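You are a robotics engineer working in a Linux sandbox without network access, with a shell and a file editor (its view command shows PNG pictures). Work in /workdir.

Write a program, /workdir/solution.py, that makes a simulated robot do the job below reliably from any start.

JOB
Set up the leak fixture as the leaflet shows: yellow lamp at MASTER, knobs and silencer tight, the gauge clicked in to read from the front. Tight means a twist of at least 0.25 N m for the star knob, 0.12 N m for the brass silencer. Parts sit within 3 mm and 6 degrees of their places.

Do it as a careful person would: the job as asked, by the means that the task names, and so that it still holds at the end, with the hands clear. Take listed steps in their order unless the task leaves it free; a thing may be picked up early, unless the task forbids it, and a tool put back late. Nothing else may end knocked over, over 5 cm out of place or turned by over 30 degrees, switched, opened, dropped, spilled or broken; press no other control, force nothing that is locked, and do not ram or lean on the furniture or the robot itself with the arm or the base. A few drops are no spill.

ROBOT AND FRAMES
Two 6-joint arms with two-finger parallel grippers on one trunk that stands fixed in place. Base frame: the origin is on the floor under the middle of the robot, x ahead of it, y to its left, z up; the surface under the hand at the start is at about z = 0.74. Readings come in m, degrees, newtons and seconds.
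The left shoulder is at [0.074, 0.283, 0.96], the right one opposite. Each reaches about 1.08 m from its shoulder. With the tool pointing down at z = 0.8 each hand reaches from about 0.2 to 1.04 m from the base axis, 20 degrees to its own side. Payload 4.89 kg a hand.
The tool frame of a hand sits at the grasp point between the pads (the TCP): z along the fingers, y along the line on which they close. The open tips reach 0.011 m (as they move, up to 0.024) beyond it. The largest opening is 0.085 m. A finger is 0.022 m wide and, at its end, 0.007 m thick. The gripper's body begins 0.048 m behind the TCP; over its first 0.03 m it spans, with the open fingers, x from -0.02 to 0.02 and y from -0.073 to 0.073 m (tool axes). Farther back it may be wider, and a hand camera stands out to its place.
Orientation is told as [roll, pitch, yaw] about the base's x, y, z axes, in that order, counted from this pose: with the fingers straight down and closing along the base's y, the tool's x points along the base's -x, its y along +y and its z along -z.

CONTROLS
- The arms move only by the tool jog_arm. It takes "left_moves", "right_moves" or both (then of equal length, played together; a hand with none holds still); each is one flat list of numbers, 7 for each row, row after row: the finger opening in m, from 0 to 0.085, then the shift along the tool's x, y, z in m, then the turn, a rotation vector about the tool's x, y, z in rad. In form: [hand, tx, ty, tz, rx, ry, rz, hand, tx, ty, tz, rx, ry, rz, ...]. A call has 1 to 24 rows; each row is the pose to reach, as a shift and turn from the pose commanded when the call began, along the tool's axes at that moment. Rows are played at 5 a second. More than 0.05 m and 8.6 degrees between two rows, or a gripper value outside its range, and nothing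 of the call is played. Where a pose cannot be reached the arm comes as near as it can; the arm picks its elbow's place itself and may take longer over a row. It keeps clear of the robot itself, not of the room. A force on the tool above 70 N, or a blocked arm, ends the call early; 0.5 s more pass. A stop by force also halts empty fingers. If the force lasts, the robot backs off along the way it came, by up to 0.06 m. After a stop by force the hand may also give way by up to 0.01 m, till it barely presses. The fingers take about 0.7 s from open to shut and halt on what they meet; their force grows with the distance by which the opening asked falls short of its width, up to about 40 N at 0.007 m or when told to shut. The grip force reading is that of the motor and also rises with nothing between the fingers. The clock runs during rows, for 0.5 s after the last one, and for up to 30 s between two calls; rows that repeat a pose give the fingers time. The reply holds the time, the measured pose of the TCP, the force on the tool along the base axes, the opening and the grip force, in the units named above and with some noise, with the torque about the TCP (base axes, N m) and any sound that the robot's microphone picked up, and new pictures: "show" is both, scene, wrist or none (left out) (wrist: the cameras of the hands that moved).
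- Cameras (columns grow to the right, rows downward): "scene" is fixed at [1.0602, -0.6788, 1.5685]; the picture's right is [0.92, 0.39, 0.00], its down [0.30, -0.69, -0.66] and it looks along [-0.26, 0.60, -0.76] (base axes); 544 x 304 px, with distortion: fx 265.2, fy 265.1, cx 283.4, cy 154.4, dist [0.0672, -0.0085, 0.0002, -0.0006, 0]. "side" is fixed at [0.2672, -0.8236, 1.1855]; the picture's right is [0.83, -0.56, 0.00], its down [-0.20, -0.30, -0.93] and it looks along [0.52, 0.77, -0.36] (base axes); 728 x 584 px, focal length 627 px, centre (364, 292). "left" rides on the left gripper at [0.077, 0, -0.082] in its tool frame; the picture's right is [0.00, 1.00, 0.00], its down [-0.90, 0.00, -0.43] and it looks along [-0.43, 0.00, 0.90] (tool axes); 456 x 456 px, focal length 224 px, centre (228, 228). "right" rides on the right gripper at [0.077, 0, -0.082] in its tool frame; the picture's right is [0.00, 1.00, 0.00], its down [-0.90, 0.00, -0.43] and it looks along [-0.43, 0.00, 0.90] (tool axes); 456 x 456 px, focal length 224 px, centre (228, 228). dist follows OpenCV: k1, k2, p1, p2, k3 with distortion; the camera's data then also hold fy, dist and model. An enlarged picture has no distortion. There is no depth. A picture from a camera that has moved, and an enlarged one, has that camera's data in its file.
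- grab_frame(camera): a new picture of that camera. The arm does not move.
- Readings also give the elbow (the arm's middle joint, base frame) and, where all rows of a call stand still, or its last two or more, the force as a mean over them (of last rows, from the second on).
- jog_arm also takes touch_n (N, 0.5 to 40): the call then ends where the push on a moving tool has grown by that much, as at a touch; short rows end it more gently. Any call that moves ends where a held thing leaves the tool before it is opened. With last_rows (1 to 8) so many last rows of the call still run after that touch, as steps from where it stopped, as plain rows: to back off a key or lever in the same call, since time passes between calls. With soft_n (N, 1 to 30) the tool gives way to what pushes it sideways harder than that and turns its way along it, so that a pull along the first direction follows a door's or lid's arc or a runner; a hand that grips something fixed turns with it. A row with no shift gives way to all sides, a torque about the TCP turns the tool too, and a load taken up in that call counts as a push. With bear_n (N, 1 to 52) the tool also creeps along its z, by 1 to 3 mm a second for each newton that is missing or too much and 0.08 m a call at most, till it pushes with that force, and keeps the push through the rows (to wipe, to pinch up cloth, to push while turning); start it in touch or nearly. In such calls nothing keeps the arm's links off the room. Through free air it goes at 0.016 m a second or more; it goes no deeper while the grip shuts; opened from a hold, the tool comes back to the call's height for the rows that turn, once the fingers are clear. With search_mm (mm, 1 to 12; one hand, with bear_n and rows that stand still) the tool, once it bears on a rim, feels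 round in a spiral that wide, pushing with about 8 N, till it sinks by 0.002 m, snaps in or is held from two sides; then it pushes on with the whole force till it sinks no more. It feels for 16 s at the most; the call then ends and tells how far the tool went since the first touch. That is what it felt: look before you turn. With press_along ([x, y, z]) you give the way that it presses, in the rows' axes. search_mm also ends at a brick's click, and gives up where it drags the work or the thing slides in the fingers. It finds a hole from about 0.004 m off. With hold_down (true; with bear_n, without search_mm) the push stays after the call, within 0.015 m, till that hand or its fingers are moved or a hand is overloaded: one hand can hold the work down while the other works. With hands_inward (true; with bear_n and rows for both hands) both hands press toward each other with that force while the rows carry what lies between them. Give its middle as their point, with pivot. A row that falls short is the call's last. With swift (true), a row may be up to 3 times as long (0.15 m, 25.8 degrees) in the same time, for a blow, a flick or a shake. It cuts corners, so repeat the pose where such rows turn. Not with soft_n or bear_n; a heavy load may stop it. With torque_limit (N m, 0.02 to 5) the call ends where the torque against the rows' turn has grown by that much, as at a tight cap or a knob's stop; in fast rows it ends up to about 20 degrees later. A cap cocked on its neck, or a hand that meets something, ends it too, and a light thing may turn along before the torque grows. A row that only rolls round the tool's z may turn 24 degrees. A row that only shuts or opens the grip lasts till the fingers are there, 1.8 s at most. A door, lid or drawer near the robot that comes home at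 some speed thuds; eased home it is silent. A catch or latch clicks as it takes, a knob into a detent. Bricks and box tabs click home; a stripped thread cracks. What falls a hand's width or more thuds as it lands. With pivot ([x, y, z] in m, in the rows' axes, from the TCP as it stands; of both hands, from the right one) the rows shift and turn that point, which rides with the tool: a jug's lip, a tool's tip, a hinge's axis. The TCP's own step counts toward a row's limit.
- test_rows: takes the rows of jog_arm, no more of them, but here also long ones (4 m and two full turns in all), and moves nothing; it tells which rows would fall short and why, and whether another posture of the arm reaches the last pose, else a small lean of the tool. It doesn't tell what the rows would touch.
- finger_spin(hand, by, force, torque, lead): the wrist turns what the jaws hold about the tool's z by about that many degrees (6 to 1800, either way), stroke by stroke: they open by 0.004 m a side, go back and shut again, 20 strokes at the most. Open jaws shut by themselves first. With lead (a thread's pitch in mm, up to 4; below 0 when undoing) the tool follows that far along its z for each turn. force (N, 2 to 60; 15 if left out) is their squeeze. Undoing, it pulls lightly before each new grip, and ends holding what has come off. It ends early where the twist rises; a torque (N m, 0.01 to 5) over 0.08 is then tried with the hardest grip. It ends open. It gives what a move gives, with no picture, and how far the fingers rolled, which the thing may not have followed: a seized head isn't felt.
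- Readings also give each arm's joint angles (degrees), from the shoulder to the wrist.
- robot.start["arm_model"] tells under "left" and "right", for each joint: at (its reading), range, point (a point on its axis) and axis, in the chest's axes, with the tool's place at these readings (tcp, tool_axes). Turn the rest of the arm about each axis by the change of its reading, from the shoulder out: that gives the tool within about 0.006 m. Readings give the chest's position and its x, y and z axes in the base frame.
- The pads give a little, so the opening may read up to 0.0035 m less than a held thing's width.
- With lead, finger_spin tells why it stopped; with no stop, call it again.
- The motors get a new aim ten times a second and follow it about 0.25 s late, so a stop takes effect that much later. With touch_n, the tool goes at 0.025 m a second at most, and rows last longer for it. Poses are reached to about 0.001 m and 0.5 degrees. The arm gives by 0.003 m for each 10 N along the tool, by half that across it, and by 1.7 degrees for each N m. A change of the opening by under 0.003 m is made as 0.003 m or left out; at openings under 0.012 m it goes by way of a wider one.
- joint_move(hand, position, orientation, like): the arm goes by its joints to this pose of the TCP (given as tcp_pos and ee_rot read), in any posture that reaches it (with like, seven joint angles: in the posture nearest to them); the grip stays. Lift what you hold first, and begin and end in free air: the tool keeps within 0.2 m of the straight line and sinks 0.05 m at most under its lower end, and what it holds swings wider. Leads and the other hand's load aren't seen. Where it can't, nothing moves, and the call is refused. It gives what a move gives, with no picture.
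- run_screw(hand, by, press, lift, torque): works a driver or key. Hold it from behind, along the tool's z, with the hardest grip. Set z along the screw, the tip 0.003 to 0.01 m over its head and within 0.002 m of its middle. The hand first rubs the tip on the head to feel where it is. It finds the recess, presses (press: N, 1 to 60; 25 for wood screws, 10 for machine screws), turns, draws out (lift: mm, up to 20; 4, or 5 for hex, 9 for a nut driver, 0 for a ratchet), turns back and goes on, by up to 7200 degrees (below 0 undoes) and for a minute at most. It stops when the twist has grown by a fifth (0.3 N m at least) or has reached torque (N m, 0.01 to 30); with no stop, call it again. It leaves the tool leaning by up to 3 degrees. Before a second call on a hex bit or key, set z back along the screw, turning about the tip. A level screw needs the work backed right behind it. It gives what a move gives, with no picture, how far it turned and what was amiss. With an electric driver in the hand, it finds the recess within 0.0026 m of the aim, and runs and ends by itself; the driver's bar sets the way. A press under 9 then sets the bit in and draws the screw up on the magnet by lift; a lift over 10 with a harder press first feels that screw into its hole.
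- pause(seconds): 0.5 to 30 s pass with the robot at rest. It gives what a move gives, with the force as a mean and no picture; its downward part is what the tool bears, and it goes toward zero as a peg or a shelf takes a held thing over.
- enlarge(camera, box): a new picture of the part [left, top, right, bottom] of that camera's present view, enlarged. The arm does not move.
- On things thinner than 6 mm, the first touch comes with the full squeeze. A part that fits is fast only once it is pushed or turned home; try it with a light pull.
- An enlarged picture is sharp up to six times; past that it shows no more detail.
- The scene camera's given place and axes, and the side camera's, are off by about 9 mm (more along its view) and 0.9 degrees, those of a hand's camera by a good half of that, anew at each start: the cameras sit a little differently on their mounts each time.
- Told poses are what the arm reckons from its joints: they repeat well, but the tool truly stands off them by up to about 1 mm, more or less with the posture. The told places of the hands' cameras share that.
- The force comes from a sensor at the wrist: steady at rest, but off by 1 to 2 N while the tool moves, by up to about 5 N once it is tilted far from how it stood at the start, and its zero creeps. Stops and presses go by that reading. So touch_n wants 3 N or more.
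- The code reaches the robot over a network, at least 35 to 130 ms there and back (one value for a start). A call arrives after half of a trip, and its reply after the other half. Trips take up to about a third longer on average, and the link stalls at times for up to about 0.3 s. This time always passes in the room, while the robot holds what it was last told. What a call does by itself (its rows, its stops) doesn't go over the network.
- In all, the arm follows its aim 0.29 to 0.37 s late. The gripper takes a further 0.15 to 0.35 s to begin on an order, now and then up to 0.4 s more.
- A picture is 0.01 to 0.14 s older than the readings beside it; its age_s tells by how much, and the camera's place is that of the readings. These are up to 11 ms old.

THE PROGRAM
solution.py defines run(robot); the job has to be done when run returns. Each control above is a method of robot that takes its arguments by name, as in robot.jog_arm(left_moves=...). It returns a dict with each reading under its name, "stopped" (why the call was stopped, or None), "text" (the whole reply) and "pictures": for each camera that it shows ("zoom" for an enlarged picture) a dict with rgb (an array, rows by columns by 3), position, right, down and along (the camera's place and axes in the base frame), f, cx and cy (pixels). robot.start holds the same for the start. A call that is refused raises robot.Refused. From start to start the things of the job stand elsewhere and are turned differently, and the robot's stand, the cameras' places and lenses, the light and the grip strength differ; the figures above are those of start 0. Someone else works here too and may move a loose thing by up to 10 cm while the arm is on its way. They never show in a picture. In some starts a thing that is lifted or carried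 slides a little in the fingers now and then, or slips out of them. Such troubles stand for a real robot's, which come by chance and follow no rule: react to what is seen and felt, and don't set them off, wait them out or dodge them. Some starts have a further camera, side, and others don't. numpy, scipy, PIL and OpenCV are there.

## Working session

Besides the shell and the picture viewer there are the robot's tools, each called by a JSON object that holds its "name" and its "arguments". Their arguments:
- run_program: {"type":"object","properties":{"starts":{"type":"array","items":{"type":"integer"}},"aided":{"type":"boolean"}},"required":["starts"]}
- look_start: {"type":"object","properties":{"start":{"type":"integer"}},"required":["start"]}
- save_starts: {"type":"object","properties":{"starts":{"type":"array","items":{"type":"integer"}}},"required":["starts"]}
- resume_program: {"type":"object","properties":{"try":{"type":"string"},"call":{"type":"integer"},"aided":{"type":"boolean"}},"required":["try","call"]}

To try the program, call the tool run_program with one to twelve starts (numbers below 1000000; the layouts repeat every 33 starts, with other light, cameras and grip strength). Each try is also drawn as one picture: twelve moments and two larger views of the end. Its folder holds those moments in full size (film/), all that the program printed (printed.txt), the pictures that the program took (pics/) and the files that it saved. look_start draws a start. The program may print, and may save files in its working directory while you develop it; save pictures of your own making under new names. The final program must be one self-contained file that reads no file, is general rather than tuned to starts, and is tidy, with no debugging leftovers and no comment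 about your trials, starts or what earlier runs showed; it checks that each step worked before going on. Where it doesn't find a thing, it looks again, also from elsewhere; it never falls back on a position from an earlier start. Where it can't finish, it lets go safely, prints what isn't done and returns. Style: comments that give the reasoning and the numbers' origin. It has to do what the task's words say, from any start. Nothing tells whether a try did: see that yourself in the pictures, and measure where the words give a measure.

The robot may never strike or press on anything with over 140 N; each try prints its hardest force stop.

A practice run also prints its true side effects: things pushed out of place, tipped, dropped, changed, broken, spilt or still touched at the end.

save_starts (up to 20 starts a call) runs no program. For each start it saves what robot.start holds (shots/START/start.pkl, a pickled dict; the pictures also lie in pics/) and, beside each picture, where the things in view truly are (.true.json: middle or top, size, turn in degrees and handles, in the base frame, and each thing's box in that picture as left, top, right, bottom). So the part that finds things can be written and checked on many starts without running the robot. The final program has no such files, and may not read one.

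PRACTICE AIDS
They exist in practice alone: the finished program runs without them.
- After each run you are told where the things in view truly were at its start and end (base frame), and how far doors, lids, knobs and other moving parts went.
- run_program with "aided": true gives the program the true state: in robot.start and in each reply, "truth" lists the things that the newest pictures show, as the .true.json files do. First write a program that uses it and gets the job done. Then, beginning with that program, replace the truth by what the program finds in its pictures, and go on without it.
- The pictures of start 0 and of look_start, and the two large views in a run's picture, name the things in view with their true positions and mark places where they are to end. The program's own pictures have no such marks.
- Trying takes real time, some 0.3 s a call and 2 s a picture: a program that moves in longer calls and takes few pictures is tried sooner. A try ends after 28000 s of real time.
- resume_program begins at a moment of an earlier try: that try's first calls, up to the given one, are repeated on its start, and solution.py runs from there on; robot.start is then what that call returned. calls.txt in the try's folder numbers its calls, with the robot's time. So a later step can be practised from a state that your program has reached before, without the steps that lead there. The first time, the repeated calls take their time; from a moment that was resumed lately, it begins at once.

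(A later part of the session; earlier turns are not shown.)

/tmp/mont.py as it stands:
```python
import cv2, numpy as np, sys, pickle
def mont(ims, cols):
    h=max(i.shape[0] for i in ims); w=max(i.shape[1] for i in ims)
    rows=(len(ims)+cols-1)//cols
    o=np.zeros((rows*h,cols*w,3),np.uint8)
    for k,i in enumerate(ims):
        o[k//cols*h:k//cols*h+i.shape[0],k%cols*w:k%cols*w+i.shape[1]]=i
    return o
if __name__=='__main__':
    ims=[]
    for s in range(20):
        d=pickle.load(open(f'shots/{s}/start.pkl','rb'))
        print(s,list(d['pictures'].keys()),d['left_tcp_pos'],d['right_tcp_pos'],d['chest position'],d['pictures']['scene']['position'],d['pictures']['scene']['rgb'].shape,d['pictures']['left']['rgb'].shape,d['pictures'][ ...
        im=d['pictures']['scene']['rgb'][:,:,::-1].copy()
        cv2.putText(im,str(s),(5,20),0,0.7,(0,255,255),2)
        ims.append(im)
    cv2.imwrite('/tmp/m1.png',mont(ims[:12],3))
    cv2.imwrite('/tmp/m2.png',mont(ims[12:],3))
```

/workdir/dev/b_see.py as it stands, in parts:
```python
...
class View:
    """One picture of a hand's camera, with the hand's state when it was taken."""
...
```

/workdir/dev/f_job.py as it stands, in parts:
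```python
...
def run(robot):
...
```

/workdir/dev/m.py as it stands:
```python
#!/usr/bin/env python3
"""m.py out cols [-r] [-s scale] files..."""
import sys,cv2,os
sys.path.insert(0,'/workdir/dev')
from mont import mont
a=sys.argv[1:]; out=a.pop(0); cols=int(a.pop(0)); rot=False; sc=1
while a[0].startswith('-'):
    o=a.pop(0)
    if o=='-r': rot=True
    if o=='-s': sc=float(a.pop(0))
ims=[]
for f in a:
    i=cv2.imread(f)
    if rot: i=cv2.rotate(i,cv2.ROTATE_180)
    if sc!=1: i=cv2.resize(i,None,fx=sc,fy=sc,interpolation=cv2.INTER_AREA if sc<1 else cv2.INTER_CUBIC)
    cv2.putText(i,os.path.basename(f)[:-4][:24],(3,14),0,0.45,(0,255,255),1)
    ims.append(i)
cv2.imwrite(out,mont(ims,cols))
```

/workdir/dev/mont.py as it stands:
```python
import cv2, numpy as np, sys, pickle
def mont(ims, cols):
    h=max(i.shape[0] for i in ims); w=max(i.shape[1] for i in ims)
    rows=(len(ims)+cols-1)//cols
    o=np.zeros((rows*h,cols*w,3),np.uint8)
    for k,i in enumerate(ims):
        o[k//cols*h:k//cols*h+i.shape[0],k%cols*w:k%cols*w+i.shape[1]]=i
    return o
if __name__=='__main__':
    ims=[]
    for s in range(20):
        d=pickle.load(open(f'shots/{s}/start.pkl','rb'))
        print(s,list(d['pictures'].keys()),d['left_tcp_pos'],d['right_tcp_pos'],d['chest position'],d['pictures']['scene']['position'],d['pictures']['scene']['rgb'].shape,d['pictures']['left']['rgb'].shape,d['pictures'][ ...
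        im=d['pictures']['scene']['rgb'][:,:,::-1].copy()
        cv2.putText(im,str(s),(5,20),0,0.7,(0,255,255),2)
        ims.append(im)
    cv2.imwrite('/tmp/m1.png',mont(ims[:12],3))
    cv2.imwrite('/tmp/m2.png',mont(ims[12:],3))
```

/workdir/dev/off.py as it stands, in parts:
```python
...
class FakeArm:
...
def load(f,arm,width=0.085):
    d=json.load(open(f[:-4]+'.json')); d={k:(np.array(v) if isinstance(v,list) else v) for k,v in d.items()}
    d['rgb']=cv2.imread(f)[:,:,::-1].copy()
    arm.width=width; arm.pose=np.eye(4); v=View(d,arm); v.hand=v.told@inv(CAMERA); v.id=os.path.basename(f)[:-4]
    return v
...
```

{"name": "run_program", "arguments": {"starts": [1,3], "aided": true}}

```text
start 1: the program ran to its end; ended at 1003 s after 537 calls; force stops 0; side effects: none; picture: runs/016_start1/film.png
truly, at the start (base frame, m): nylon nest middle [0.713, 0.324, 0.755], turned 47.0 degrees; seal ring middle [0.62, -0.376, 0.754], turned -69.0 degrees; master marker lamp middle [0.77, -0.121, 0.753], turned -179.0 degrees; test bell middle [0.771, 0.061, 0.758], turned 67.0 degrees; nylon nest middle [0.668, 0.004, 0.755], turned -176.0 degrees; seal ring middle [0.652, -0.46, 0.754], turned -69.0 degrees; marker lamp middle [0.781, -0.028, 0.753], turned -102.0 degrees; test bell middle [0.683, -0.084, 0.758], turned 77.0 degrees; clamp bar middle [0.662, -0.244, 0.747], turned 156.0 degrees; star knob middle [0.831, -0.453, 0.752], turned -101.0 degrees; star knob middle [0.93, -0.37, 0.752], turned -96.0 degrees; pressure gauge middle [0.865, 0.237, 0.767], turned -22.0 degrees; brass silencer middle [0.863, 0.173, 0.773], turned -92.0 degrees; seal rest middle [0.636, -0.418, 0.746], turned -69.0 degrees; fittings holder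 middle [0.864, 0.209, 0.75], turned -92.0 degrees
truly, at the end (base frame, m): nylon nest middle [0.89, -0.055, 0.77], turned -20.0 degrees; seal ring middle [0.89, -0.055, 0.776], turned -38.0 degrees; master marker lamp middle [0.89, -0.056, 0.787], turned -155.0 degrees; test bell middle [0.889, -0.055, 0.797], turned 73.0 degrees; nylon nest middle [0.89, -0.145, 0.77], turned -177.0 degrees; seal ring middle [0.891, -0.145, 0.776], turned -47.0 degrees; marker lamp middle [0.89, -0.145, 0.787], turned -84.0 degrees; test bell middle [0.89, -0.145, 0.797], turned 90.0 degrees; clamp bar middle [0.89, -0.1, 0.822], turned -90.0 degrees; star knob middle [0.89, -0.212, 0.841], turned 71.0 degrees; star knob middle [0.89, 0.012, 0.841], turned 86.0 degrees; pressure gauge middle [0.89, 0.075, 0.791], turned -90.0 degrees; brass silencer middle [0.89, -0.275, 0.787], turned -27.0 degrees; seal rest middle [0.636, -0.418, 0.746], turned -69.0 degrees
 0.754 ] 28.13 0.00 1.00 | truth-believed [1. 1. 0.] yaw -92.0 tilt 0
[841.5] leg 10.59 right 28.13 30.00 False 
[845.8] hover silencer [ 0.4 -0.4  0. ] 0.16 0.93 | truth-believed [-0.3  0.3  0. ] yaw -92.0 tilt 0
[853.6] holds 21.60 22.00 38.00 
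[855.0] holds 21.60 22.00 37.90 
[860.4] holds 21.20 22.00 37.70 
[860.4] in hand silencer [-0.6487 -0.      0.863 ] [ 0.  -2.1] 0.43 1.14 | truth-believed [ 0.6 -1.4  0.7] yaw -33.0 tilt 0
   [865.0] right p=[ 890.7 -281.1  805.8] w=21.2 gf=37.8 F=[-0.6 -0.9  0.8] M=[0.09 0.   0.02] stop=stopped in row 6 (right hand): the force on the tool changed by as much as was asked; the  heard=None
[865.0] above its depth -1.97 
[865.0] above its depth -1.97 
   [869.4] right p=[ 885.2 -278.9  805.6] w=21.2 gf=37.4 F=[ 0.  -0.4  0. ] M=[-0.06  0.03  0.01] stop=stopped in row 6 (right hand): the force on the tool changed by as much as was asked; the  heard=None
[869.4] pull True 0.00 
[870.7] holds 21.20 22.00 37.30 
[873.8] turning right 10.00 312 84 
[885.7] holds 20.70 22.00 18.40 
[887.4] stroke 1524.00 83.77 0.04 None 
[892.6] holds 21.20 22.00 18.10 
[894.4] stroke 1440.03 84.26 0.01 None 
[899.3] holds 21.60 22.00 17.70 
[901.0] stroke 1356.17 84.61 0.03 None 
[907.5] holds 21.60 22.00 17.70 
[909.4] stroke 1271.27 83.89 0.03 None 
[915.0] holds 21.20 22.00 17.10 
[916.7] stroke 1187.28 83.79 0.02 None 
[922.1] holds 20.70 22.00 17.20 
[923.8] stroke 1103.39 83.87 0.03 None 
[929.9] holds 21.20 22.00 18.10 
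[931.7] stroke 1019.51 83.89 0.02 None 
[937.9] holds 21.20 22.00 17.60 
[939.8] stroke 935.52 83.91 0.02 None 
[946.0] holds 21.20 22.00 18.30 
[947.7] stroke 851.50 83.71 0.03 None 
[953.1] holds 21.20 22.00 18.00 
[955.0] stroke 767.71 84.09 0.03 None 
[961.0] holds 21.60 22.00 18.20 
[962.7] stroke 683.54 83.71 0.01 None 
[968.8] holds 21.60 22.00 17.50 
[970.5] stroke 599.75 83.53 0.17 None 
[976.5] holds 21.60 22.00 18.40 
   [977.5] right p=[ 892.3 -278.   803.1] w=21.2 gf=17.7 F=[ 4.  -1.9  0.4] M=[-0.17  0.01 -0.1 ] stop=stopped in row 2 (right hand): the torque grew by the amount asked; the commanded pose is  heard=None
[977.5] stroke 516.12 4.39 -0.09 stopped in row 2 (right hand): the torque grew by the amount 
[982.0] creep 6.47 0.14 
[983.4] creep 9.36 0.15 
[984.7] creep 12.26 0.18 
[986.0] creep 15.57 0.17 
[987.3] creep 18.27 0.19 
[988.6] creep 21.17 0.21 
[994.3] check silencer [-0.9 -0.9 -2. ] [ 0.   0.2 32.3] 0.83 0 1.30 | truth-believed [-0.3 -0.1 -0.5] yaw -27.0 tilt 0
The fixture is set up.

start 3: the program ran to its end; ended at 219 s after 121 calls; force stops 0; side effects: lf seal0 is still touched; picture: runs/016_start3/film.png
truly, at the start (base frame, m): nylon nest middle [0.638, 0.197, 0.755], turned 124.0 degrees; seal ring middle [0.684, -0.191, 0.754], turned -122.0 degrees; master marker lamp middle [0.794, -0.075, 0.753], turned 7.0 degrees; test bell middle [0.655, 0.335, 0.758], turned -129.0 degrees; nylon nest middle [0.81, 0.187, 0.755], turned -49.0 degrees; seal ring middle [0.636, -0.267, 0.754], turned -122.0 degrees; marker lamp middle [0.813, 0.063, 0.753], turned -55.0 degrees; test bell middle [0.794, 0.306, 0.758], turned 115.0 degrees; clamp bar middle [0.623, 0.011, 0.747], turned 159.0 degrees;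 star knob middle [0.795, -0.392, 0.752], turned -76.0 degrees; star knob middle [0.928, -0.38, 0.752], turned -104.0 degrees; pressure gauge middle [0.991, 0.43, 0.761], turned -48.0 degrees; brass silencer middle [0.95, 0.275, 0.773], turned -118.0 degrees; seal rest middle [0.66, -0.229, 0.746], turned -122.0 degrees
truly, at the end (base frame, m): nylon nest middle [0.94, 0.045, 0.77], turned 70.0 degrees; seal ring middle [0.938, 0.045, 0.832], turned -116.0 degrees; master marker lamp middle [0.794, -0.075, 0.753], turned 7.0 degrees; test bell middle [0.655, 0.335, 0.758], turned -129.0 degrees; nylon nest middle [0.94, -0.045, 0.77], turned -27.0 degrees; seal ring middle [0.941, -0.045, 0.776], turned -128.0 degrees; marker lamp middle [0.813, 0.063, 0.753], turned -55.0 degrees; test bell middle [0.794, 0.306, 0.758], turned 115.0 degrees; clamp bar middle [0.623, 0.011, 0.747], turned 159.0 degrees; star knob middle [0.795, -0.392, 0.752], turned -76.0 degrees; star knob middle [0.928, -0.38, 0.752], turned -104.0 degrees; pressure gauge middle [0.991, 0.43, 0.761], turned -48.0 degrees; brass silencer middle [0.95, 0.275, 0.773], turned -118.0 degrees; leaflet middle [1.186, 0.065, 0.873], turned -89.0 degrees; fittings holder middle [0.967, 0.306, 0.75], turned -118.0 degrees; seal rest middle [0.66, -0.229, 0.746], turned -122.0 degrees
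8 | truth-believed [-0.4  0.1 -0.1] yaw -27.0 tilt 0
   [149.2] right p=[940.1 -45.7 785.8] w=58.0 gf=43.6 F=[0.9 0.6 2. ] M=[-0.13  0.17  0.08] stop=stopped in row 9 (right hand): the force on the tool changed by as much as was asked; the  heard=None
[149.2] above its depth -0.39 
[149.2] above its depth -0.39 
[149.2] holds 58.00 58.00 43.60 
[155.4] check nest [ 0.4199 -0.0875 -0.9764] [-0.3  1.1  0. ] 0.98 0 0.70 | truth-believed [ 0.   0.1 -1.1] yaw -27.0 tilt 0
[155.4] ===== ring -45 
STATE 2 call 84
[159.8] inspect ring [ 0.634 -0.268  0.752] [ 0.6363 -0.2672  0.752 ] -0.00 0.00 0.96 | truth-believed [ 2.   1.  -0.5] yaw -122.0 tilt 0
[159.8] leg 10.13 right 24.00 30.00 False 
[164.5] hover ring [0.  0.2 0. ] -0.00 0.88 | truth-believed [-0.3  0.2 -0.5] yaw -122.0 tilt 0
[171.1] holds 5.20 5.00 41.40 
[172.3] holds 5.20 5.00 41.80 
[176.4] holds 5.20 5.00 41.30 
[176.4] in hand ring [0.3 1.6 0.2] [ 3.6 -0.3] 1.00 2.41 | truth-believed [-1.   0.1  1. ] yaw -129.0 tilt 3
[178.7] holds 5.20 5.00 41.30 
[178.7] in hand ring [-0.1  0.4  0. ] [ 0.1 -0. ] 1.00 0.41 | truth-believed [-0.4  0.8  0.4] yaw -127.0 tilt 0
   [183.4] right p=[927.1 -22.4 811.4] w=5.2 gf=41.2 F=[-0.1  0.1  2.1] M=[-0.01 -0.04  0.02] stop=stopped in row 6 (right hand): the force on the tool changed by as much as was asked; the  heard=None
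[183.4] above its depth -1.71 
[183.4] above its depth -1.71 
[183.4] holds 5.20 5.00 41.20 
   [195.4] right p=[940.9 -43.5 802.1] w=52.0 gf=0.3 F=[-0.1  0.6  2.5] M=[-0.12  0.05  0.02] stop=stopped in row 13 (right hand): the force on the tool changed by as much as was asked; the heard=None
[195.4] pressed -0.12 
[198.9] check ring [ 1.4  0.2 -0.5] [ 0.4 -0.2 -0. ] 0.78 0 1.22 | truth-believed [ 1.   0.1 -0.9] yaw -128.0 tilt 0
[198.9] ===== ring 45 
STATE 3 call 110
[203.1] inspect ring [ 0.684 -0.192  0.752] [ 0.6846 -0.1912  0.752 ] -0.00 0.00 0.95 | truth-believed [ 0.   1.  -0.5] yaw -122.0 tilt 0
[203.1] leg 10.04 right 12.00 30.00 False 
[207.8] hover ring [-0.1  0.1  0. ] 0.00 0.90 | truth-believed [-0.6  0.2 -0.5] yaw -122.0 tilt 0
[211.9] holds 4.80 5.00 40.60 
[213.2] holds 4.80 5.00 40.00 
[217.1] holds 4.80 5.00 40.80 
[217.1] in hand ring [ 0.  -1.4 -0.5] [-1.1 -0.2] 1.00 1.18 | truth-believed [-0.6 -0.9  0.9] yaw -116.0 tilt 1
ring: it can not be set down as it is held
[219.3] holds 4.80 5.00 40.50 
Stopped: it can not be set down as it is held. Not done: ring, yellow lamp, black lamp, bell, bell, bar, knob, knob, gauge, silencer
```

```bash
cd /workdir; grep -v -E "holds|above its" runs/016_start1/printed.txt | cut -c1-175 | sed -e 's/stopped in row//' | head -190
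```

```text
[29.7] fingers [0. 0. 0.] 0.90 
[29.7] fingers [-0.  0. -0.] 0.86 
[29.7] plate left [ 0.8888 -0.1019  0.7623] 0.05 [ 3.8 -2.6  0.9  1.3 -9.8  6.7] 1.29 0.66 
[58.5] fingers [-0.  0. -0.] 0.91 
[58.5] fingers [-0. -0.  0.] 0.91 
[58.5] plate right [ 0.89   -0.0999  0.7625] 0.09 [-5.3  0.1 -3.1  2.8  0.9  5.6] 1.33 0.60 
[62.6] found bar [ 0.66  -0.244  0.74 ] 1.02 
[62.6] found bell [ 0.682 -0.086  0.74 ] 1.03 
[62.6] found bell [0.77 0.06 0.74] 1.03 
[62.6] found ring [ 0.652 -0.458  0.752] 1.10 
[62.6] found ring [ 0.62  -0.376  0.752] 1.10 
[62.6] found knob [ 0.828 -0.448  0.74 ] 1.02 
[62.6] found knob [ 0.926 -0.366  0.74 ] 1.02 
[62.6] found yellow lamp [ 0.768 -0.122  0.74 ] 1.10 
[62.6] found holder [0.862 0.206 0.74 ] 1.07 
[62.6] found black lamp [ 0.78  -0.028  0.74 ] 1.14 
[62.6] found nest [0.708 0.32  0.74 ] 1.04 
[62.6] found nest [0.664 0.002 0.74 ] 1.02 
[62.6] found gauge [0.868 0.236 0.746] 0.94 
[62.6] found silencer [0.862 0.172 0.754] 1.10 
[62.6] ===== nest 45 
STATE 0 call 34
[73.6] moved holder [0.862 0.206 0.74 ] [0.876 0.234 0.74 ] 0.35 1.02 
[73.6] inspect nest [0.708 0.32  0.74 ] [0.7118 0.3223 0.74  ] -0.00 0.00 0.99 | truth-believed [5.  4.  0.2] yaw 47.0 tilt 0
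[73.6] leg 8.90 left 6.00 20.00 False 
[77.4] hover nest [0.3 0.4 0. ] -0.00 0.96 | truth-believed [1.2 1.7 0.2] yaw 47.0 tilt 0
[91.9] in hand nest [-0.4 -0.  -1.8] [0.  2.4] 0.70 2.28 | truth-believed [1.4 1.2 0.6] yaw -20.0 tilt 0
[94.2] in hand nest [-0.8141 -0.      0.8681] [ 0.  -0.6] 0.73 0.45 | truth-believed [ 1.3  0.3 -1.3] yaw -20.0 tilt 3
   [98.5] left p=[889.4 -56.2 790.8] w=57.5 gf=37.8 F=[1.6 0.2 0.6] M=[-0.08  0.15 -0.05] stop= 5 (left hand): the force on the tool changed by as much as was as
   [106.1] left p=[887.7 -54.8 784.8] w=57.5 gf=37.3 F=[0.4  1.81 6.43] M=[ 0.04  0.2  -0.02] stop= 4 (left hand): it sank and bears again, or is held from two s
[112.8] check nest [-0.3 -0.7 -1.4] [ 0.9  0.7 -0. ] 0.98 0 0.99 | truth-believed [ 1.3  1.9 -1. ] yaw -20.0 tilt 0
[112.8] ===== nest -45 
STATE 1 call 59
[126.3] inspect nest [0.664 0.002 0.74 ] [0.6681 0.0042 0.74  ] -0.00 0.00 1.00 | truth-believed [4.  2.  0.2] yaw -176.0 tilt 0
[126.3] leg 6.21 right 36.00 0.00 False 
[129.6] hover nest [ 0.3 -0.3  0. ] 0.00 0.99 | truth-believed [-0.1 -0.2  0.2] yaw -176.0 tilt 0
[142.5] in hand nest [-0.5 -0.   5.4] [ 0.  -0.4] 0.92 4.00 | truth-believed [ 0.1  0.1 -5.4] yaw -177.0 tilt 1
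[144.7] in hand nest [-0.  -0.   0.2] [ 0. -0.] 0.91 0.12 | truth-believed [-0.1  0.   0.1] yaw -177.0 tilt 0
   [149.9] right p=[ 890.3 -145.   787.7] w=56.8 gf=38.0 F=[-0.4  0.1  0.6] M=[-0.02 -0.09  0.01] stop= 9 (right hand): the force on the tool changed by as much 
[155.1] check nest [ 0.6567  0.6669 -1.2362] [ 1.9 -1.6  0. ] 1.00 0 1.04 | truth-believed [-0.1 -0.1 -1.3] yaw -177.0 tilt 0
[155.1] ===== ring -45 
STATE 2 call 83
[159.7] inspect ring [ 0.652 -0.458  0.752] [ 0.6523 -0.4601  0.752 ] -0.00 0.00 0.84 | truth-believed [ 0.  -2.  -0.5] yaw -69.0 tilt 0
[159.7] leg 10.02 right -12.00 30.00 False 
[164.3] hover ring [ 0.6 -0.8  0. ] -0.00 0.98 | truth-believed [-0.3  0.1 -0.5] yaw -69.0 tilt 0
[177.4] in hand ring [ 1.   1.1 -0.2] [ 2.8 -0.8] 1.00 1.85 | truth-believed [-2.5  0.5  1. ] yaw -48.0 tilt 2
[179.7] in hand ring [-0.2 -0.2 -0.1] [0.2 0.1] 1.00 0.41 | truth-believed [-1.   0.5  0.6] yaw -47.0 tilt 0
   [184.7] right p=[ 880.9 -119.5  811.1] w=5.3 gf=35.2 F=[0.6 1.3 3.1] M=[-0.2   0.07 -0.07] stop= 6 (right hand): the force on the tool changed by as much as w
[197.1] pressed -1.53 
[200.7] check ring [ 1.1832 -0.432  -1.0905] [-0.2  0.6 -0. ] 0.77 0 1.30 | truth-believed [ 0.9 -1.1 -1. ] yaw -47.0 tilt 0
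[200.7] ===== ring 45 
STATE 3 call 109
[205.3] inspect ring [ 0.62  -0.376  0.752] [ 0.6202 -0.3763  0.752 ] -0.00 0.00 0.86 | truth-believed [ 0.  -0.  -0.5] yaw -69.0 tilt 0
[205.3] leg 10.01 right -12.00 30.00 False 
[209.8] hover ring [ 0.6 -0.   0. ] -0.00 0.90 | truth-believed [-0.2  0.3 -0.5] yaw -69.0 tilt 0
[222.5] in hand ring [ 2.1 -1.9 -0.6] [-2.9 -0.3] 1.00 1.79 | truth-believed [-4.  -1.6  0.7] yaw -38.0 tilt 2
[224.8] in hand ring [ 0.2 -0.3 -0.6] [-0.1 -0.1] 1.00 0.30 | truth-believed [-1.4 -0.1  0.8] yaw -39.0 tilt 0
   [228.3] right p=[892.4 -80.3 811.2] w=4.8 gf=34.3 F=[0.4 0.9 2.2] M=[-0.16  0.09 -0.04] stop= 6 (right hand): the force on the tool changed by as much as was 
   [240.8] right p=[893.9 -51.6 800.5] w=52.4 gf=1.7 F=[ 0.2 -0.2  1.5] M=[-0.02  0.03  0.03] stop= 13 (right hand): the force on the tool changed by as much as 
[240.8] pressed -1.28 
[244.7] check ring [ 0.7108  1.112  -1.2224] [ 0.1  0.6 -0. ] 0.76 0 1.02 | truth-believed [ 0.   0.9 -1. ] yaw -38.0 tilt 0
[244.7] ===== yellow lamp 45 
STATE 4 call 134
[247.9] inspect yellow lamp [ 0.768 -0.122  0.74 ] [ 0.77   -0.1214  0.74  ] -0.00 0.00 0.94 | truth-believed [2. 1. 0.] yaw -179.0 tilt 0
[247.9] leg 7.46 right 12.00 10.00 False 
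[251.4] hover yellow lamp [ 0.5 -0.1  0. ] 0.00 0.86 | truth-believed [0.  0.4 0. ] yaw -179.0 tilt 0
[262.2] in hand yellow lamp [-0.3 -0.   1.5] [ 0.  -0.6] 0.74 0.58 | truth-believed [-0.5 -0.1 -0.7] yaw -155.0 tilt 1
   [267.8] right p=[889.5 -55.9 811.9] w=36.3 gf=37.7 F=[0.5 0.  1.5] M=[0.   0.08 0.02] stop= 11 (right hand): the force on the tool changed by as much as was a
[273.0] check yellow lamp [ 0.3 -0.6 -0.9] [-0.2  0.3  0. ] 0.71 0 1.01 | truth-believed [ 0.  -1.1 -0.5] yaw -155.0 tilt 0
[273.0] ===== black lamp -45 
STATE 5 call 152
[275.9] inspect black lamp [ 0.78  -0.028  0.74 ] [ 0.7808 -0.0277  0.74  ] -0.00 0.00 0.99 | truth-believed [ 1. -0.  0.] yaw -102.0 tilt 0
[275.9] leg 6.15 right 18.00 0.00 False 
[279.0] hover black lamp [ 0.3 -0.6  0. ] 0.00 1.00 | truth-believed [ 0.2 -0.3  0. ] yaw -102.0 tilt 0
[291.2] in hand black lamp [-0.8  0.   0.4] [-0.  -0.6] 0.73 0.87 | truth-believed [-0.4  0.1  0.7] yaw -84.0 tilt 0
   [296.9] right p=[ 890.5 -144.9  809.6] w=36.8 gf=37.2 F=[0.  0.3 1.2] M=[-0.07 -0.02  0.01] stop= 12 (right hand): the force on the tool changed by as much as
[302.0] check black lamp [-0.1 -0.3  0.6] [-0.7  1.1 -0. ] 0.64 0 0.65 | truth-believed [-0.1 -0.1 -0.5] yaw -84.0 tilt 0
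[302.0] ===== bell 45 
STATE 6 call 171
[305.7] inspect bell [0.77 0.06 0.74] [0.7713 0.0609 0.74  ] -0.00 0.00 0.91 | truth-believed [1. 1. 0.] yaw 67.0 tilt 0
[305.7] leg 8.12 right 24.00 10.00 False 
[309.1] hover bell [ 0.6 -0.   0. ] 0.00 0.94 | truth-believed [-0.3  0.1  0. ] yaw 67.0 tilt 0
[321.0] in hand bell [ 1.  -0.  -0.4] [ 0.  -3.1] 0.81 1.72 | truth-believed [-1.5 -1.1  0.5] yaw 73.0 tilt 3
[323.3] in hand bell [ 0.  -0.   0.1] [-0.  -0.1] 0.85 0.11 | truth-believed [-0.8 -0.2  0.8] yaw 73.0 tilt 0
   [329.8] right p=[890.6 -54.5 806.9] w=57.5 gf=37.6 F=[0.1 0.1 1.5] M=[-0.08  0.01  0.02] stop= 16 (right hand): the force on the tool changed by as much as wa
[335.0] check bell [-0.3 -0.3 -1.1] [0.1 0.  0. ] 0.95 0 1.07 | truth-believed [-1.  -0.1 -0.5] yaw 73.0 tilt 0
[335.0] ===== bell -45 
STATE 7 call 191
[338.5] inspect bell [ 0.682 -0.086  0.74 ] [ 0.6833 -0.084   0.74  ] -0.00 0.00 0.90 | truth-believed [1. 2. 0.] yaw 77.0 tilt 0
[338.5] leg 6.82 right 18.00 0.00 False 
[342.1] hover bell [ 0.  -0.4  0. ] 0.00 0.92 | truth-believed [-0.3 -0.   0. ] yaw 77.0 tilt 0
[355.4] in hand bell [-0.8 -0.  -0.3] [ 0.  -0.1] 1.00 0.88 | truth-believed [-0.2  0.7  1.1] yaw 89.0 tilt 0
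   [362.0] right p=[ 890.4 -145.1  805.4] w=58.0 gf=37.9 F=[-0.5  0.5  1.9] M=[-0.09 -0.01  0.04] stop= 17 (right hand): the force on the tool changed by as much
[367.4] check bell [ 0.8583  0.488  -1.1976] [ 0.1 -0.1 -0. ] 0.93 0 0.57 | truth-believed [-0.1 -0.1 -0.5] yaw 90.0 tilt 0
[367.4] ===== bar 0 
STATE 8 call 210
[371.8] inspect bar [ 0.66  -0.244  0.74 ] [ 0.6621 -0.2441  0.74  ] 155.77 0.00 0.94 | truth-believed [ 2. -0.  0.] yaw 156.0 tilt 0
[371.8] leg 7.19 right -24.23 0.00 False 
[376.3] hover bar [-0.5  0.   0. ] -0.04 0.94 | truth-believed [-0.1  0.1  0. ] yaw 156.0 tilt 0
[391.1] in hand bar [-0.  -0.   6.8] [0.  0.7] 0.52 7.98 | truth-believed [-0.2  0.3 -2.3] yaw -90.0 tilt 0
[393.4] in hand bar [ 0.5 -0.   2. ] [0.  0.4] 0.47 3.19 | truth-believed [0.  0.5 4.1] yaw -90.0 tilt 0
[395.6] in hand bar [ 1.1 -0.   0.6] [ 0. -0.] 0.50 1.20 | truth-believed [0.3 0.7 6.3] yaw -90.0 tilt 1
   [401.1] right p=[ 890.7 -100.4  859.5] w=28.1 gf=37.8 F=[-0.7 -0.2 -1.8] M=[-0.15  0.   -0.06] stop= 11 (right hand): the force on the tool changed by as much
   [406.4] right p=[ 890.1 -100.2  842.8] w=28.1 gf=38.1 F=[-2.02 -1.97  3.07] M=[-0.03 -0.06 -0.01] stop= 4 (right hand): it sank and bears again, or is held fr
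[412.5] check bar [-0.9 -0.5  0.4] [ 0.1 -0.3  0.1] 0.75 0 1.30 | truth-believed [-0.  -0.1 -0.5] yaw -90.0 tilt 0
[412.5] ===== knob 112 
STATE 9 call 238
[419.0] inspect knob [ 0.926 -0.366  0.74 ] [ 0.9296 -0.3699  0.74  ] 54.00 0.00 0.94 | truth-believed [ 4. -4.  0.] yaw -96.0 tilt 0
[419.0] leg 8.85 right -6.00 20.00 False 
[423.0] hover knob [ 0.4 -0.3  0. ] 0.13 0.94 | truth-believed [ 0.4 -0.1  0. ] yaw -96.0 tilt 0
[436.7] in hand knob [-1.1591 -0.      1.173 ] [ 0.  -0.2] 0.79 0.51 | truth-believed [0.1 0.5 0.3] yaw -42.0 tilt 0
   [441.0] right p=[888.5  10.  869.6] w=36.8 gf=37.0 F=[ 1.  -0.5  0.9] M=[-0.06  0.   -0.02] stop= 5 (right hand): the force on the tool changed by as much as 
   [445.4] right p=[888.   12.  869.4] w=36.8 gf=37.0 F=[-0.3 -0.1  0. ] M=[-0.08 -0.04 -0.04] stop= 6 (right hand): the force on the tool changed by as much as 
[445.4] pull True 0.00 
[449.8] turning left 30.00 42 132 
[472.8] stroke 1812.00 131.85 0.03 None 
[481.6] stroke 1680.10 131.50 0.03 None 
[489.6] stroke 1548.61 131.95 0.01 None 
[497.6] stroke 1416.56 131.95 -0.02 None 
[506.1] stroke 1284.61 131.84 0.00 None 
[514.7] stroke 1152.67 132.05 0.02 None 
[523.6] stroke 1020.57 132.10 0.07 None 
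[532.1] stroke 888.47 132.25 0.06 None 
[540.7] stroke 756.22 132.00 0.01 None 
[549.4] stroke 624.23 132.15 0.02 None 
[557.6] stroke 492.03 132.15 0.02 None 
[568.1] stroke 359.83 131.95 -0.00 None 
   [577.2] left p=[884.2  12.6 864. ] w=35.7 gf=18.9 F=[ 3.9 -4.2  0.3] M=[ 0.27 -0.04 -0.26] stop= 10 (left hand): the torque grew by the amount asked; the comm
[577.2] stroke 227.78 59.50 -0.25  10 (left hand): the torque grew by the amount 
[581.6] creep 60.45 0.48 
[587.2] check knob [-0.3  0.1  0.4] [-0.6  1.5 -4.5] 0.90 0 0.76 | truth-believed [ 1.3  1.9 -0.3] yaw 86.0 tilt 0
[587.2] ===== knob -112 
STATE 10 call 323
[597.8] inspect knob [ 0.828 -0.448  0.74 ] [ 0.8311 -0.4531  0.74  ] 48.67 0.00 0.95 | truth-believed [ 3. -5.  0.] yaw -101.0 tilt 0
[597.8] leg 6.18 right -11.33 0.00 False 
[601.4] hover knob [ 0. -0.  0.] -0.02 0.94 | truth-believed [-0.1  0.1  0. ] yaw -101.0 tilt 0
[613.9] in hand knob [-0.2 -0.  -0. ] [ 0. -2.] 0.24 1.25 | truth-believed [-0.1  0.2  0.7] yaw -62.0 tilt 1
   [618.2] right p=[ 889.9 -212.3  866.3] w=36.3 gf=37.5 F=[-0.5  0.2  1. ] M=[-0.03  0.    0.02] stop= 5 (right hand): the force on the tool changed by as much 
   [622.6] right p=[ 889.9 -212.2  866.1] w=36.3 gf=38.2 F=[-0.6  0.3 -0.7] M=[-0.06  0.05  0.06] stop= 5 (right hand): the force on the tool changed by as much 
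[622.6] pull True 0.00 
[627.0] turning right 0.00 90 168 
[641.7] stroke 1812.00 167.89 0.06 None 
[650.4] stroke 1644.01 168.09 0.04 None 
[659.6] stroke 1475.82 167.79 0.05 None 
[668.5] stroke 1307.73 168.29 0.06 None 
[676.7] stroke 1139.84 168.39 0.04 None 
[685.6] stroke 971.35 168.19 0.04 None 
[694.1] stroke 802.96 168.49 0.05 None 
[702.8] stroke 634.28 167.79 0.04 None 
[714.1] stroke 466.39 167.89 0.05 None 
   [723.8] right p=[ 893.2 -212.2  862.9] w=36.1 gf=18.0 F=[0.  1.3 0.4] M=[-0.1  -0.02 -0.29] stop= 13 (right hand): the torque grew by the amount asked; the co
[723.8] stroke 298.50 88.29 -0.29  13 (right hand): the torque grew by the amoun 
[728.1] creep 90.29 0.39 
[729.5] creep 93.19 0.16 
[730.8] creep 96.19 0.52 
[735.9] check knob [-0.4 -0.4  0.1] [  0.3   0.5 -19.2] 0.91 0 0.58 | truth-believed [-0.2 -0.1 -0.5] yaw 71.0 tilt 0
[735.9] ===== gauge 175 
STATE 11 call 395
[745.6] inspect gauge [0.868 0.236 0.746] [0.8638 0.2344 0.746 ] 68.00 0.00 0.92 | truth-believed [-3.  1.  0.] yaw -22.0 tilt 0
[745.6] leg 7.39 left -28.00 0.00 False 
[749.8] hover gauge [0.5 0.3 0. ] 0.00 0.82 | truth-believed [1.2 2.6 0. ] yaw -22.0 tilt 0
[764.0] in hand gauge [-1.3 -0.   0. ] [0.  0.9] 0.38 1.22 | truth-believed [ 0.8  1.  -0.2] yaw -89.0 tilt 1
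   [768.4] left p=[888.8  73.8 825.4] w=41.6 gf=37.6 F=[ 0.9 -0.6 -0.6] M=[ 0.19 -0.07  0.04] stop= 6 (left hand): the force on the tool changed by as much as wa
   [776.8] left p=[890.1  73.9 815. ] w=41.6 gf=37.4 F=[0.57 1.17 7.21] M=[ 0.22 -0.09  0.03] stop= 4 (left hand): it sank and bears again, or is held from two s
gauge: it does not go into its place
[784.2] in hand gauge [-2.  -0.   1.8] [ 0. -0.] 0.73 0.81 | truth-believed [ 1.2  1.1 -0.1] yaw -17.0 tilt 1
   [789.2] left p=[6.608e+02 7.000e-01 7.838e+02] w=41.6 gf=37.7 F=[ 0.3 -1.8  1.5] M=[0.25 0.02 0.03] stop= 8 (left hand): the force on the tool changed by as m
[797.8] inspect gauge [0.6609 0.001  0.7407] [0.6607 0.0003 0.74  ] 73.00 0.00 0.96 | truth-believed [ 1.1  1.2 -0.7] yaw -17.0 tilt 0
[797.8] leg 7.26 left -23.00 0.00 False 
[801.3] hover gauge [ 0.5 -0.   0. ] -0.00 0.97 | truth-believed [1.3 1.7 0. ] yaw -17.0 tilt 0
[813.5] in hand gauge [-1.8 -0.   0.9] [0.  0.3] 0.46 1.07 | truth-believed [ 0.2  1.3 -0.9] yaw -89.0 tilt 0
   [817.0] left p=[888.9  73.6 821.1] w=41.6 gf=37.6 F=[ 0.5 -1.3  0.1] M=[0.31 0.02 0.02] stop= 7 (left hand): the force on the tool changed by as much as was a
   [821.6] left p=[889.2  74.1 813.9] w=41.6 gf=37.7 F=[-1.67  3.26 18.15] M=[0.28 0.35 0.01] stop= heard=snap
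[828.5] check gauge [-0.6561 -1.0558 -1.2808] [-0.2  0.3  0. ] 0.98 1.00 0.70 | truth-believed [ 1.4  1.9 -0.3] yaw -90.0 tilt 0
[828.5] ===== silencer -175 
STATE 12 call 446
[841.5] inspect silencer [0.862 0.172 0.754] [0.8633 0.1727 0.754 ] 28.13 0.00 1.00 | truth-believed [1. 1. 0.] yaw -92.0 tilt 0
[841.5] leg 10.59 right 28.13 30.00 False 
[845.8] hover silencer [ 0.4 -0.4  0. ] 0.16 0.93 | truth-believed [-0.3  0.3  0. ] yaw -92.0 tilt 0
[860.4] in hand silencer [-0.6487 -0.      0.863 ] [ 0.  -2.1] 0.43 1.14 | truth-believed [ 0.6 -1.4  0.7] yaw -33.0 tilt 0
   [865.0] right p=[ 890.7 -281.1  805.8] w=21.2 gf=37.8 F=[-0.6 -0.9  0.8] M=[0.09 0.   0.02] stop= 6 (right hand): the force on the tool changed by as much as 
   [869.4] right p=[ 885.2 -278.9  805.6] w=21.2 gf=37.4 F=[ 0.  -0.4  0. ] M=[-0.06  0.03  0.01] stop= 6 (right hand): the force on the tool changed by as much 
[869.4] pull True 0.00 
[873.8] turning right 10.00 312 84 
[887.4] stroke 1524.00 83.77 0.04 None 
[894.4] stroke 1440.03 84.26 0.01 None 
[901.0] stroke 1356.17 84.61 0.03 None 
[909.4] stroke 1271.27 83.89 0.03 None 
[916.7] stroke 1187.28 83.79 0.02 None 
[923.8] stroke 1103.39 83.87 0.03 None 
```

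View /workdir/runs/016_start1/film.png

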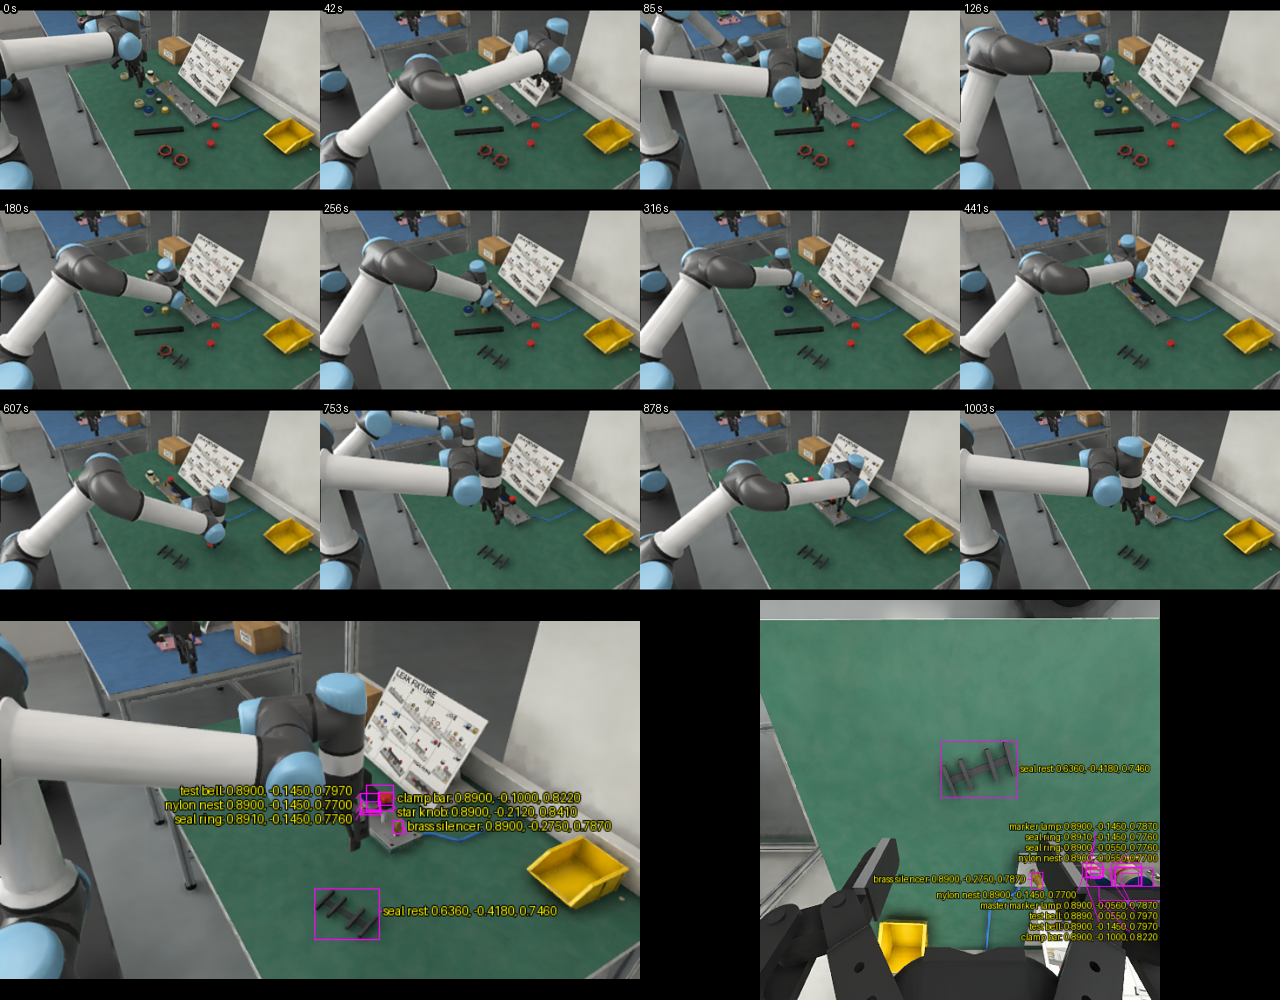

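```bash
cd /workdir/dev && cat > replay.py <<'E'
"""pairs the close-ups of a run with its log lines"""
from off import *
import off,re
np.set_printoptions(suppress=True,linewidth=200,precision=1)
def records(run):
    D=f'/workdir/runs/{run}'
    S=pickle.load(open(sorted(glob.glob(D+'/state*.pkl'))[0],'rb'))
    A={}
    for side,(m,p,g) in zip(('left','right'),S['arms']): A[side]=FakeArm(side); A[side].mount,A[side].plate=m,p
    out=[]
    for f in sorted(glob.glob(D+'/fit*.pkl')):
        r=pickle.load(open(f,'rb')); v=View.__new__(View); vars(v).update(r['view']); v.rgb=np.float32(v.rgb); v.arm=A[r['side']]; v.layers={}; v.id=run[-3:]+'/'+os.path.basename(f)[3:-4]
        r['v']=v; out.append(types.SimpleNamespace(**r))
    return out
E
ls ../runs/016_start1/pics/*zoom.png | wc -l; grep -E "\] (inspect|hover|in hand|check) " ../runs/016_start1/printed.txt | cut -c1-50 > /tmp/l.txt; ls ../runs/016_start1/pics/*zoom.png | paste - /tmp/l.txt | grep "in hand" | cut -c1-100; python3 m.py /tmp/a.png 4 $(ls ../runs/016_start1/pics/*zoom.png | paste - /tmp/l.txt | grep "in hand" | grep -v ring | cut -f1 | sed -n '1p;3p;5,7p;10p;12,18p')
```

```text
63
../runs/016_start1/pics/059_zoom.png	[91.9] in hand nest [-0.4 -0.  -1.8] [0.  2.4] 0.7
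../runs/016_start1/pics/061_zoom.png	[94.2] in hand nest [-0.8141 -0.      0.8681] [ 0.
../runs/016_start1/pics/094_zoom.png	[142.5] in hand nest [-0.5 -0.   5.4] [ 0.  -0.4] 
../runs/016_start1/pics/096_zoom.png	[144.7] in hand nest [-0.  -0.   0.2] [ 0. -0.] 0.
../runs/016_start1/pics/118_zoom.png	[177.4] in hand ring [ 1.   1.1 -0.2] [ 2.8 -0.8] 
../runs/016_start1/pics/121_zoom.png	[179.7] in hand ring [-0.2 -0.2 -0.1] [0.2 0.1] 1.
../runs/016_start1/pics/148_zoom.png	[222.5] in hand ring [ 2.1 -1.9 -0.6] [-2.9 -0.3] 
../runs/016_start1/pics/150_zoom.png	[224.8] in hand ring [ 0.2 -0.3 -0.6] [-0.1 -0.1] 
../runs/016_start1/pics/175_zoom.png	[262.2] in hand yellow lamp [-0.3 -0.   1.5] [ 0. 
../runs/016_start1/pics/196_zoom.png	[291.2] in hand black lamp [-0.8  0.   0.4] [-0.  
../runs/016_start1/pics/216_zoom.png	[321.0] in hand bell [ 1.  -0.  -0.4] [ 0.  -3.1] 
../runs/016_start1/pics/218_zoom.png	[323.3] in hand bell [ 0.  -0.   0.1] [-0.  -0.1] 
../runs/016_start1/pics/239_zoom.png	[355.4] in hand bell [-0.8 -0.  -0.3] [ 0.  -0.1] 
../runs/016_start1/pics/260_zoom.png	[391.1] in hand bar [-0.  -0.   6.8] [0.  0.7] 0.5
../runs/016_start1/pics/263_zoom.png	[393.4] in hand bar [ 0.5 -0.   2. ] [0.  0.4] 0.4
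../runs/016_start1/pics/265_zoom.png	[395.6] in hand bar [ 1.1 -0.   0.6] [ 0. -0.] 0.5
../runs/016_start1/pics/290_zoom.png	[436.7] in hand knob [-1.1591 -0.      1.173 ] [ 0
../runs/016_start1/pics/382_zoom.png	[613.9] in hand knob [-0.2 -0.  -0. ] [ 0. -2.] 0.
../runs/016_start1/pics/458_zoom.png	[764.0] in hand gauge [-1.3 -0.   0. ] [0.  0.9] 0
../runs/016_start1/pics/468_zoom.png	[784.2] in hand gauge [-2.  -0.   1.8] [ 0. -0.] 0
../runs/016_start1/pics/487_zoom.png	[813.5] in hand gauge [-1.8 -0.   0.9] [0.  0.3] 0
../runs/016_start1/pics/512_zoom.png	[860.4] in hand silencer [-0.6487 -0.      0.863 ]
```

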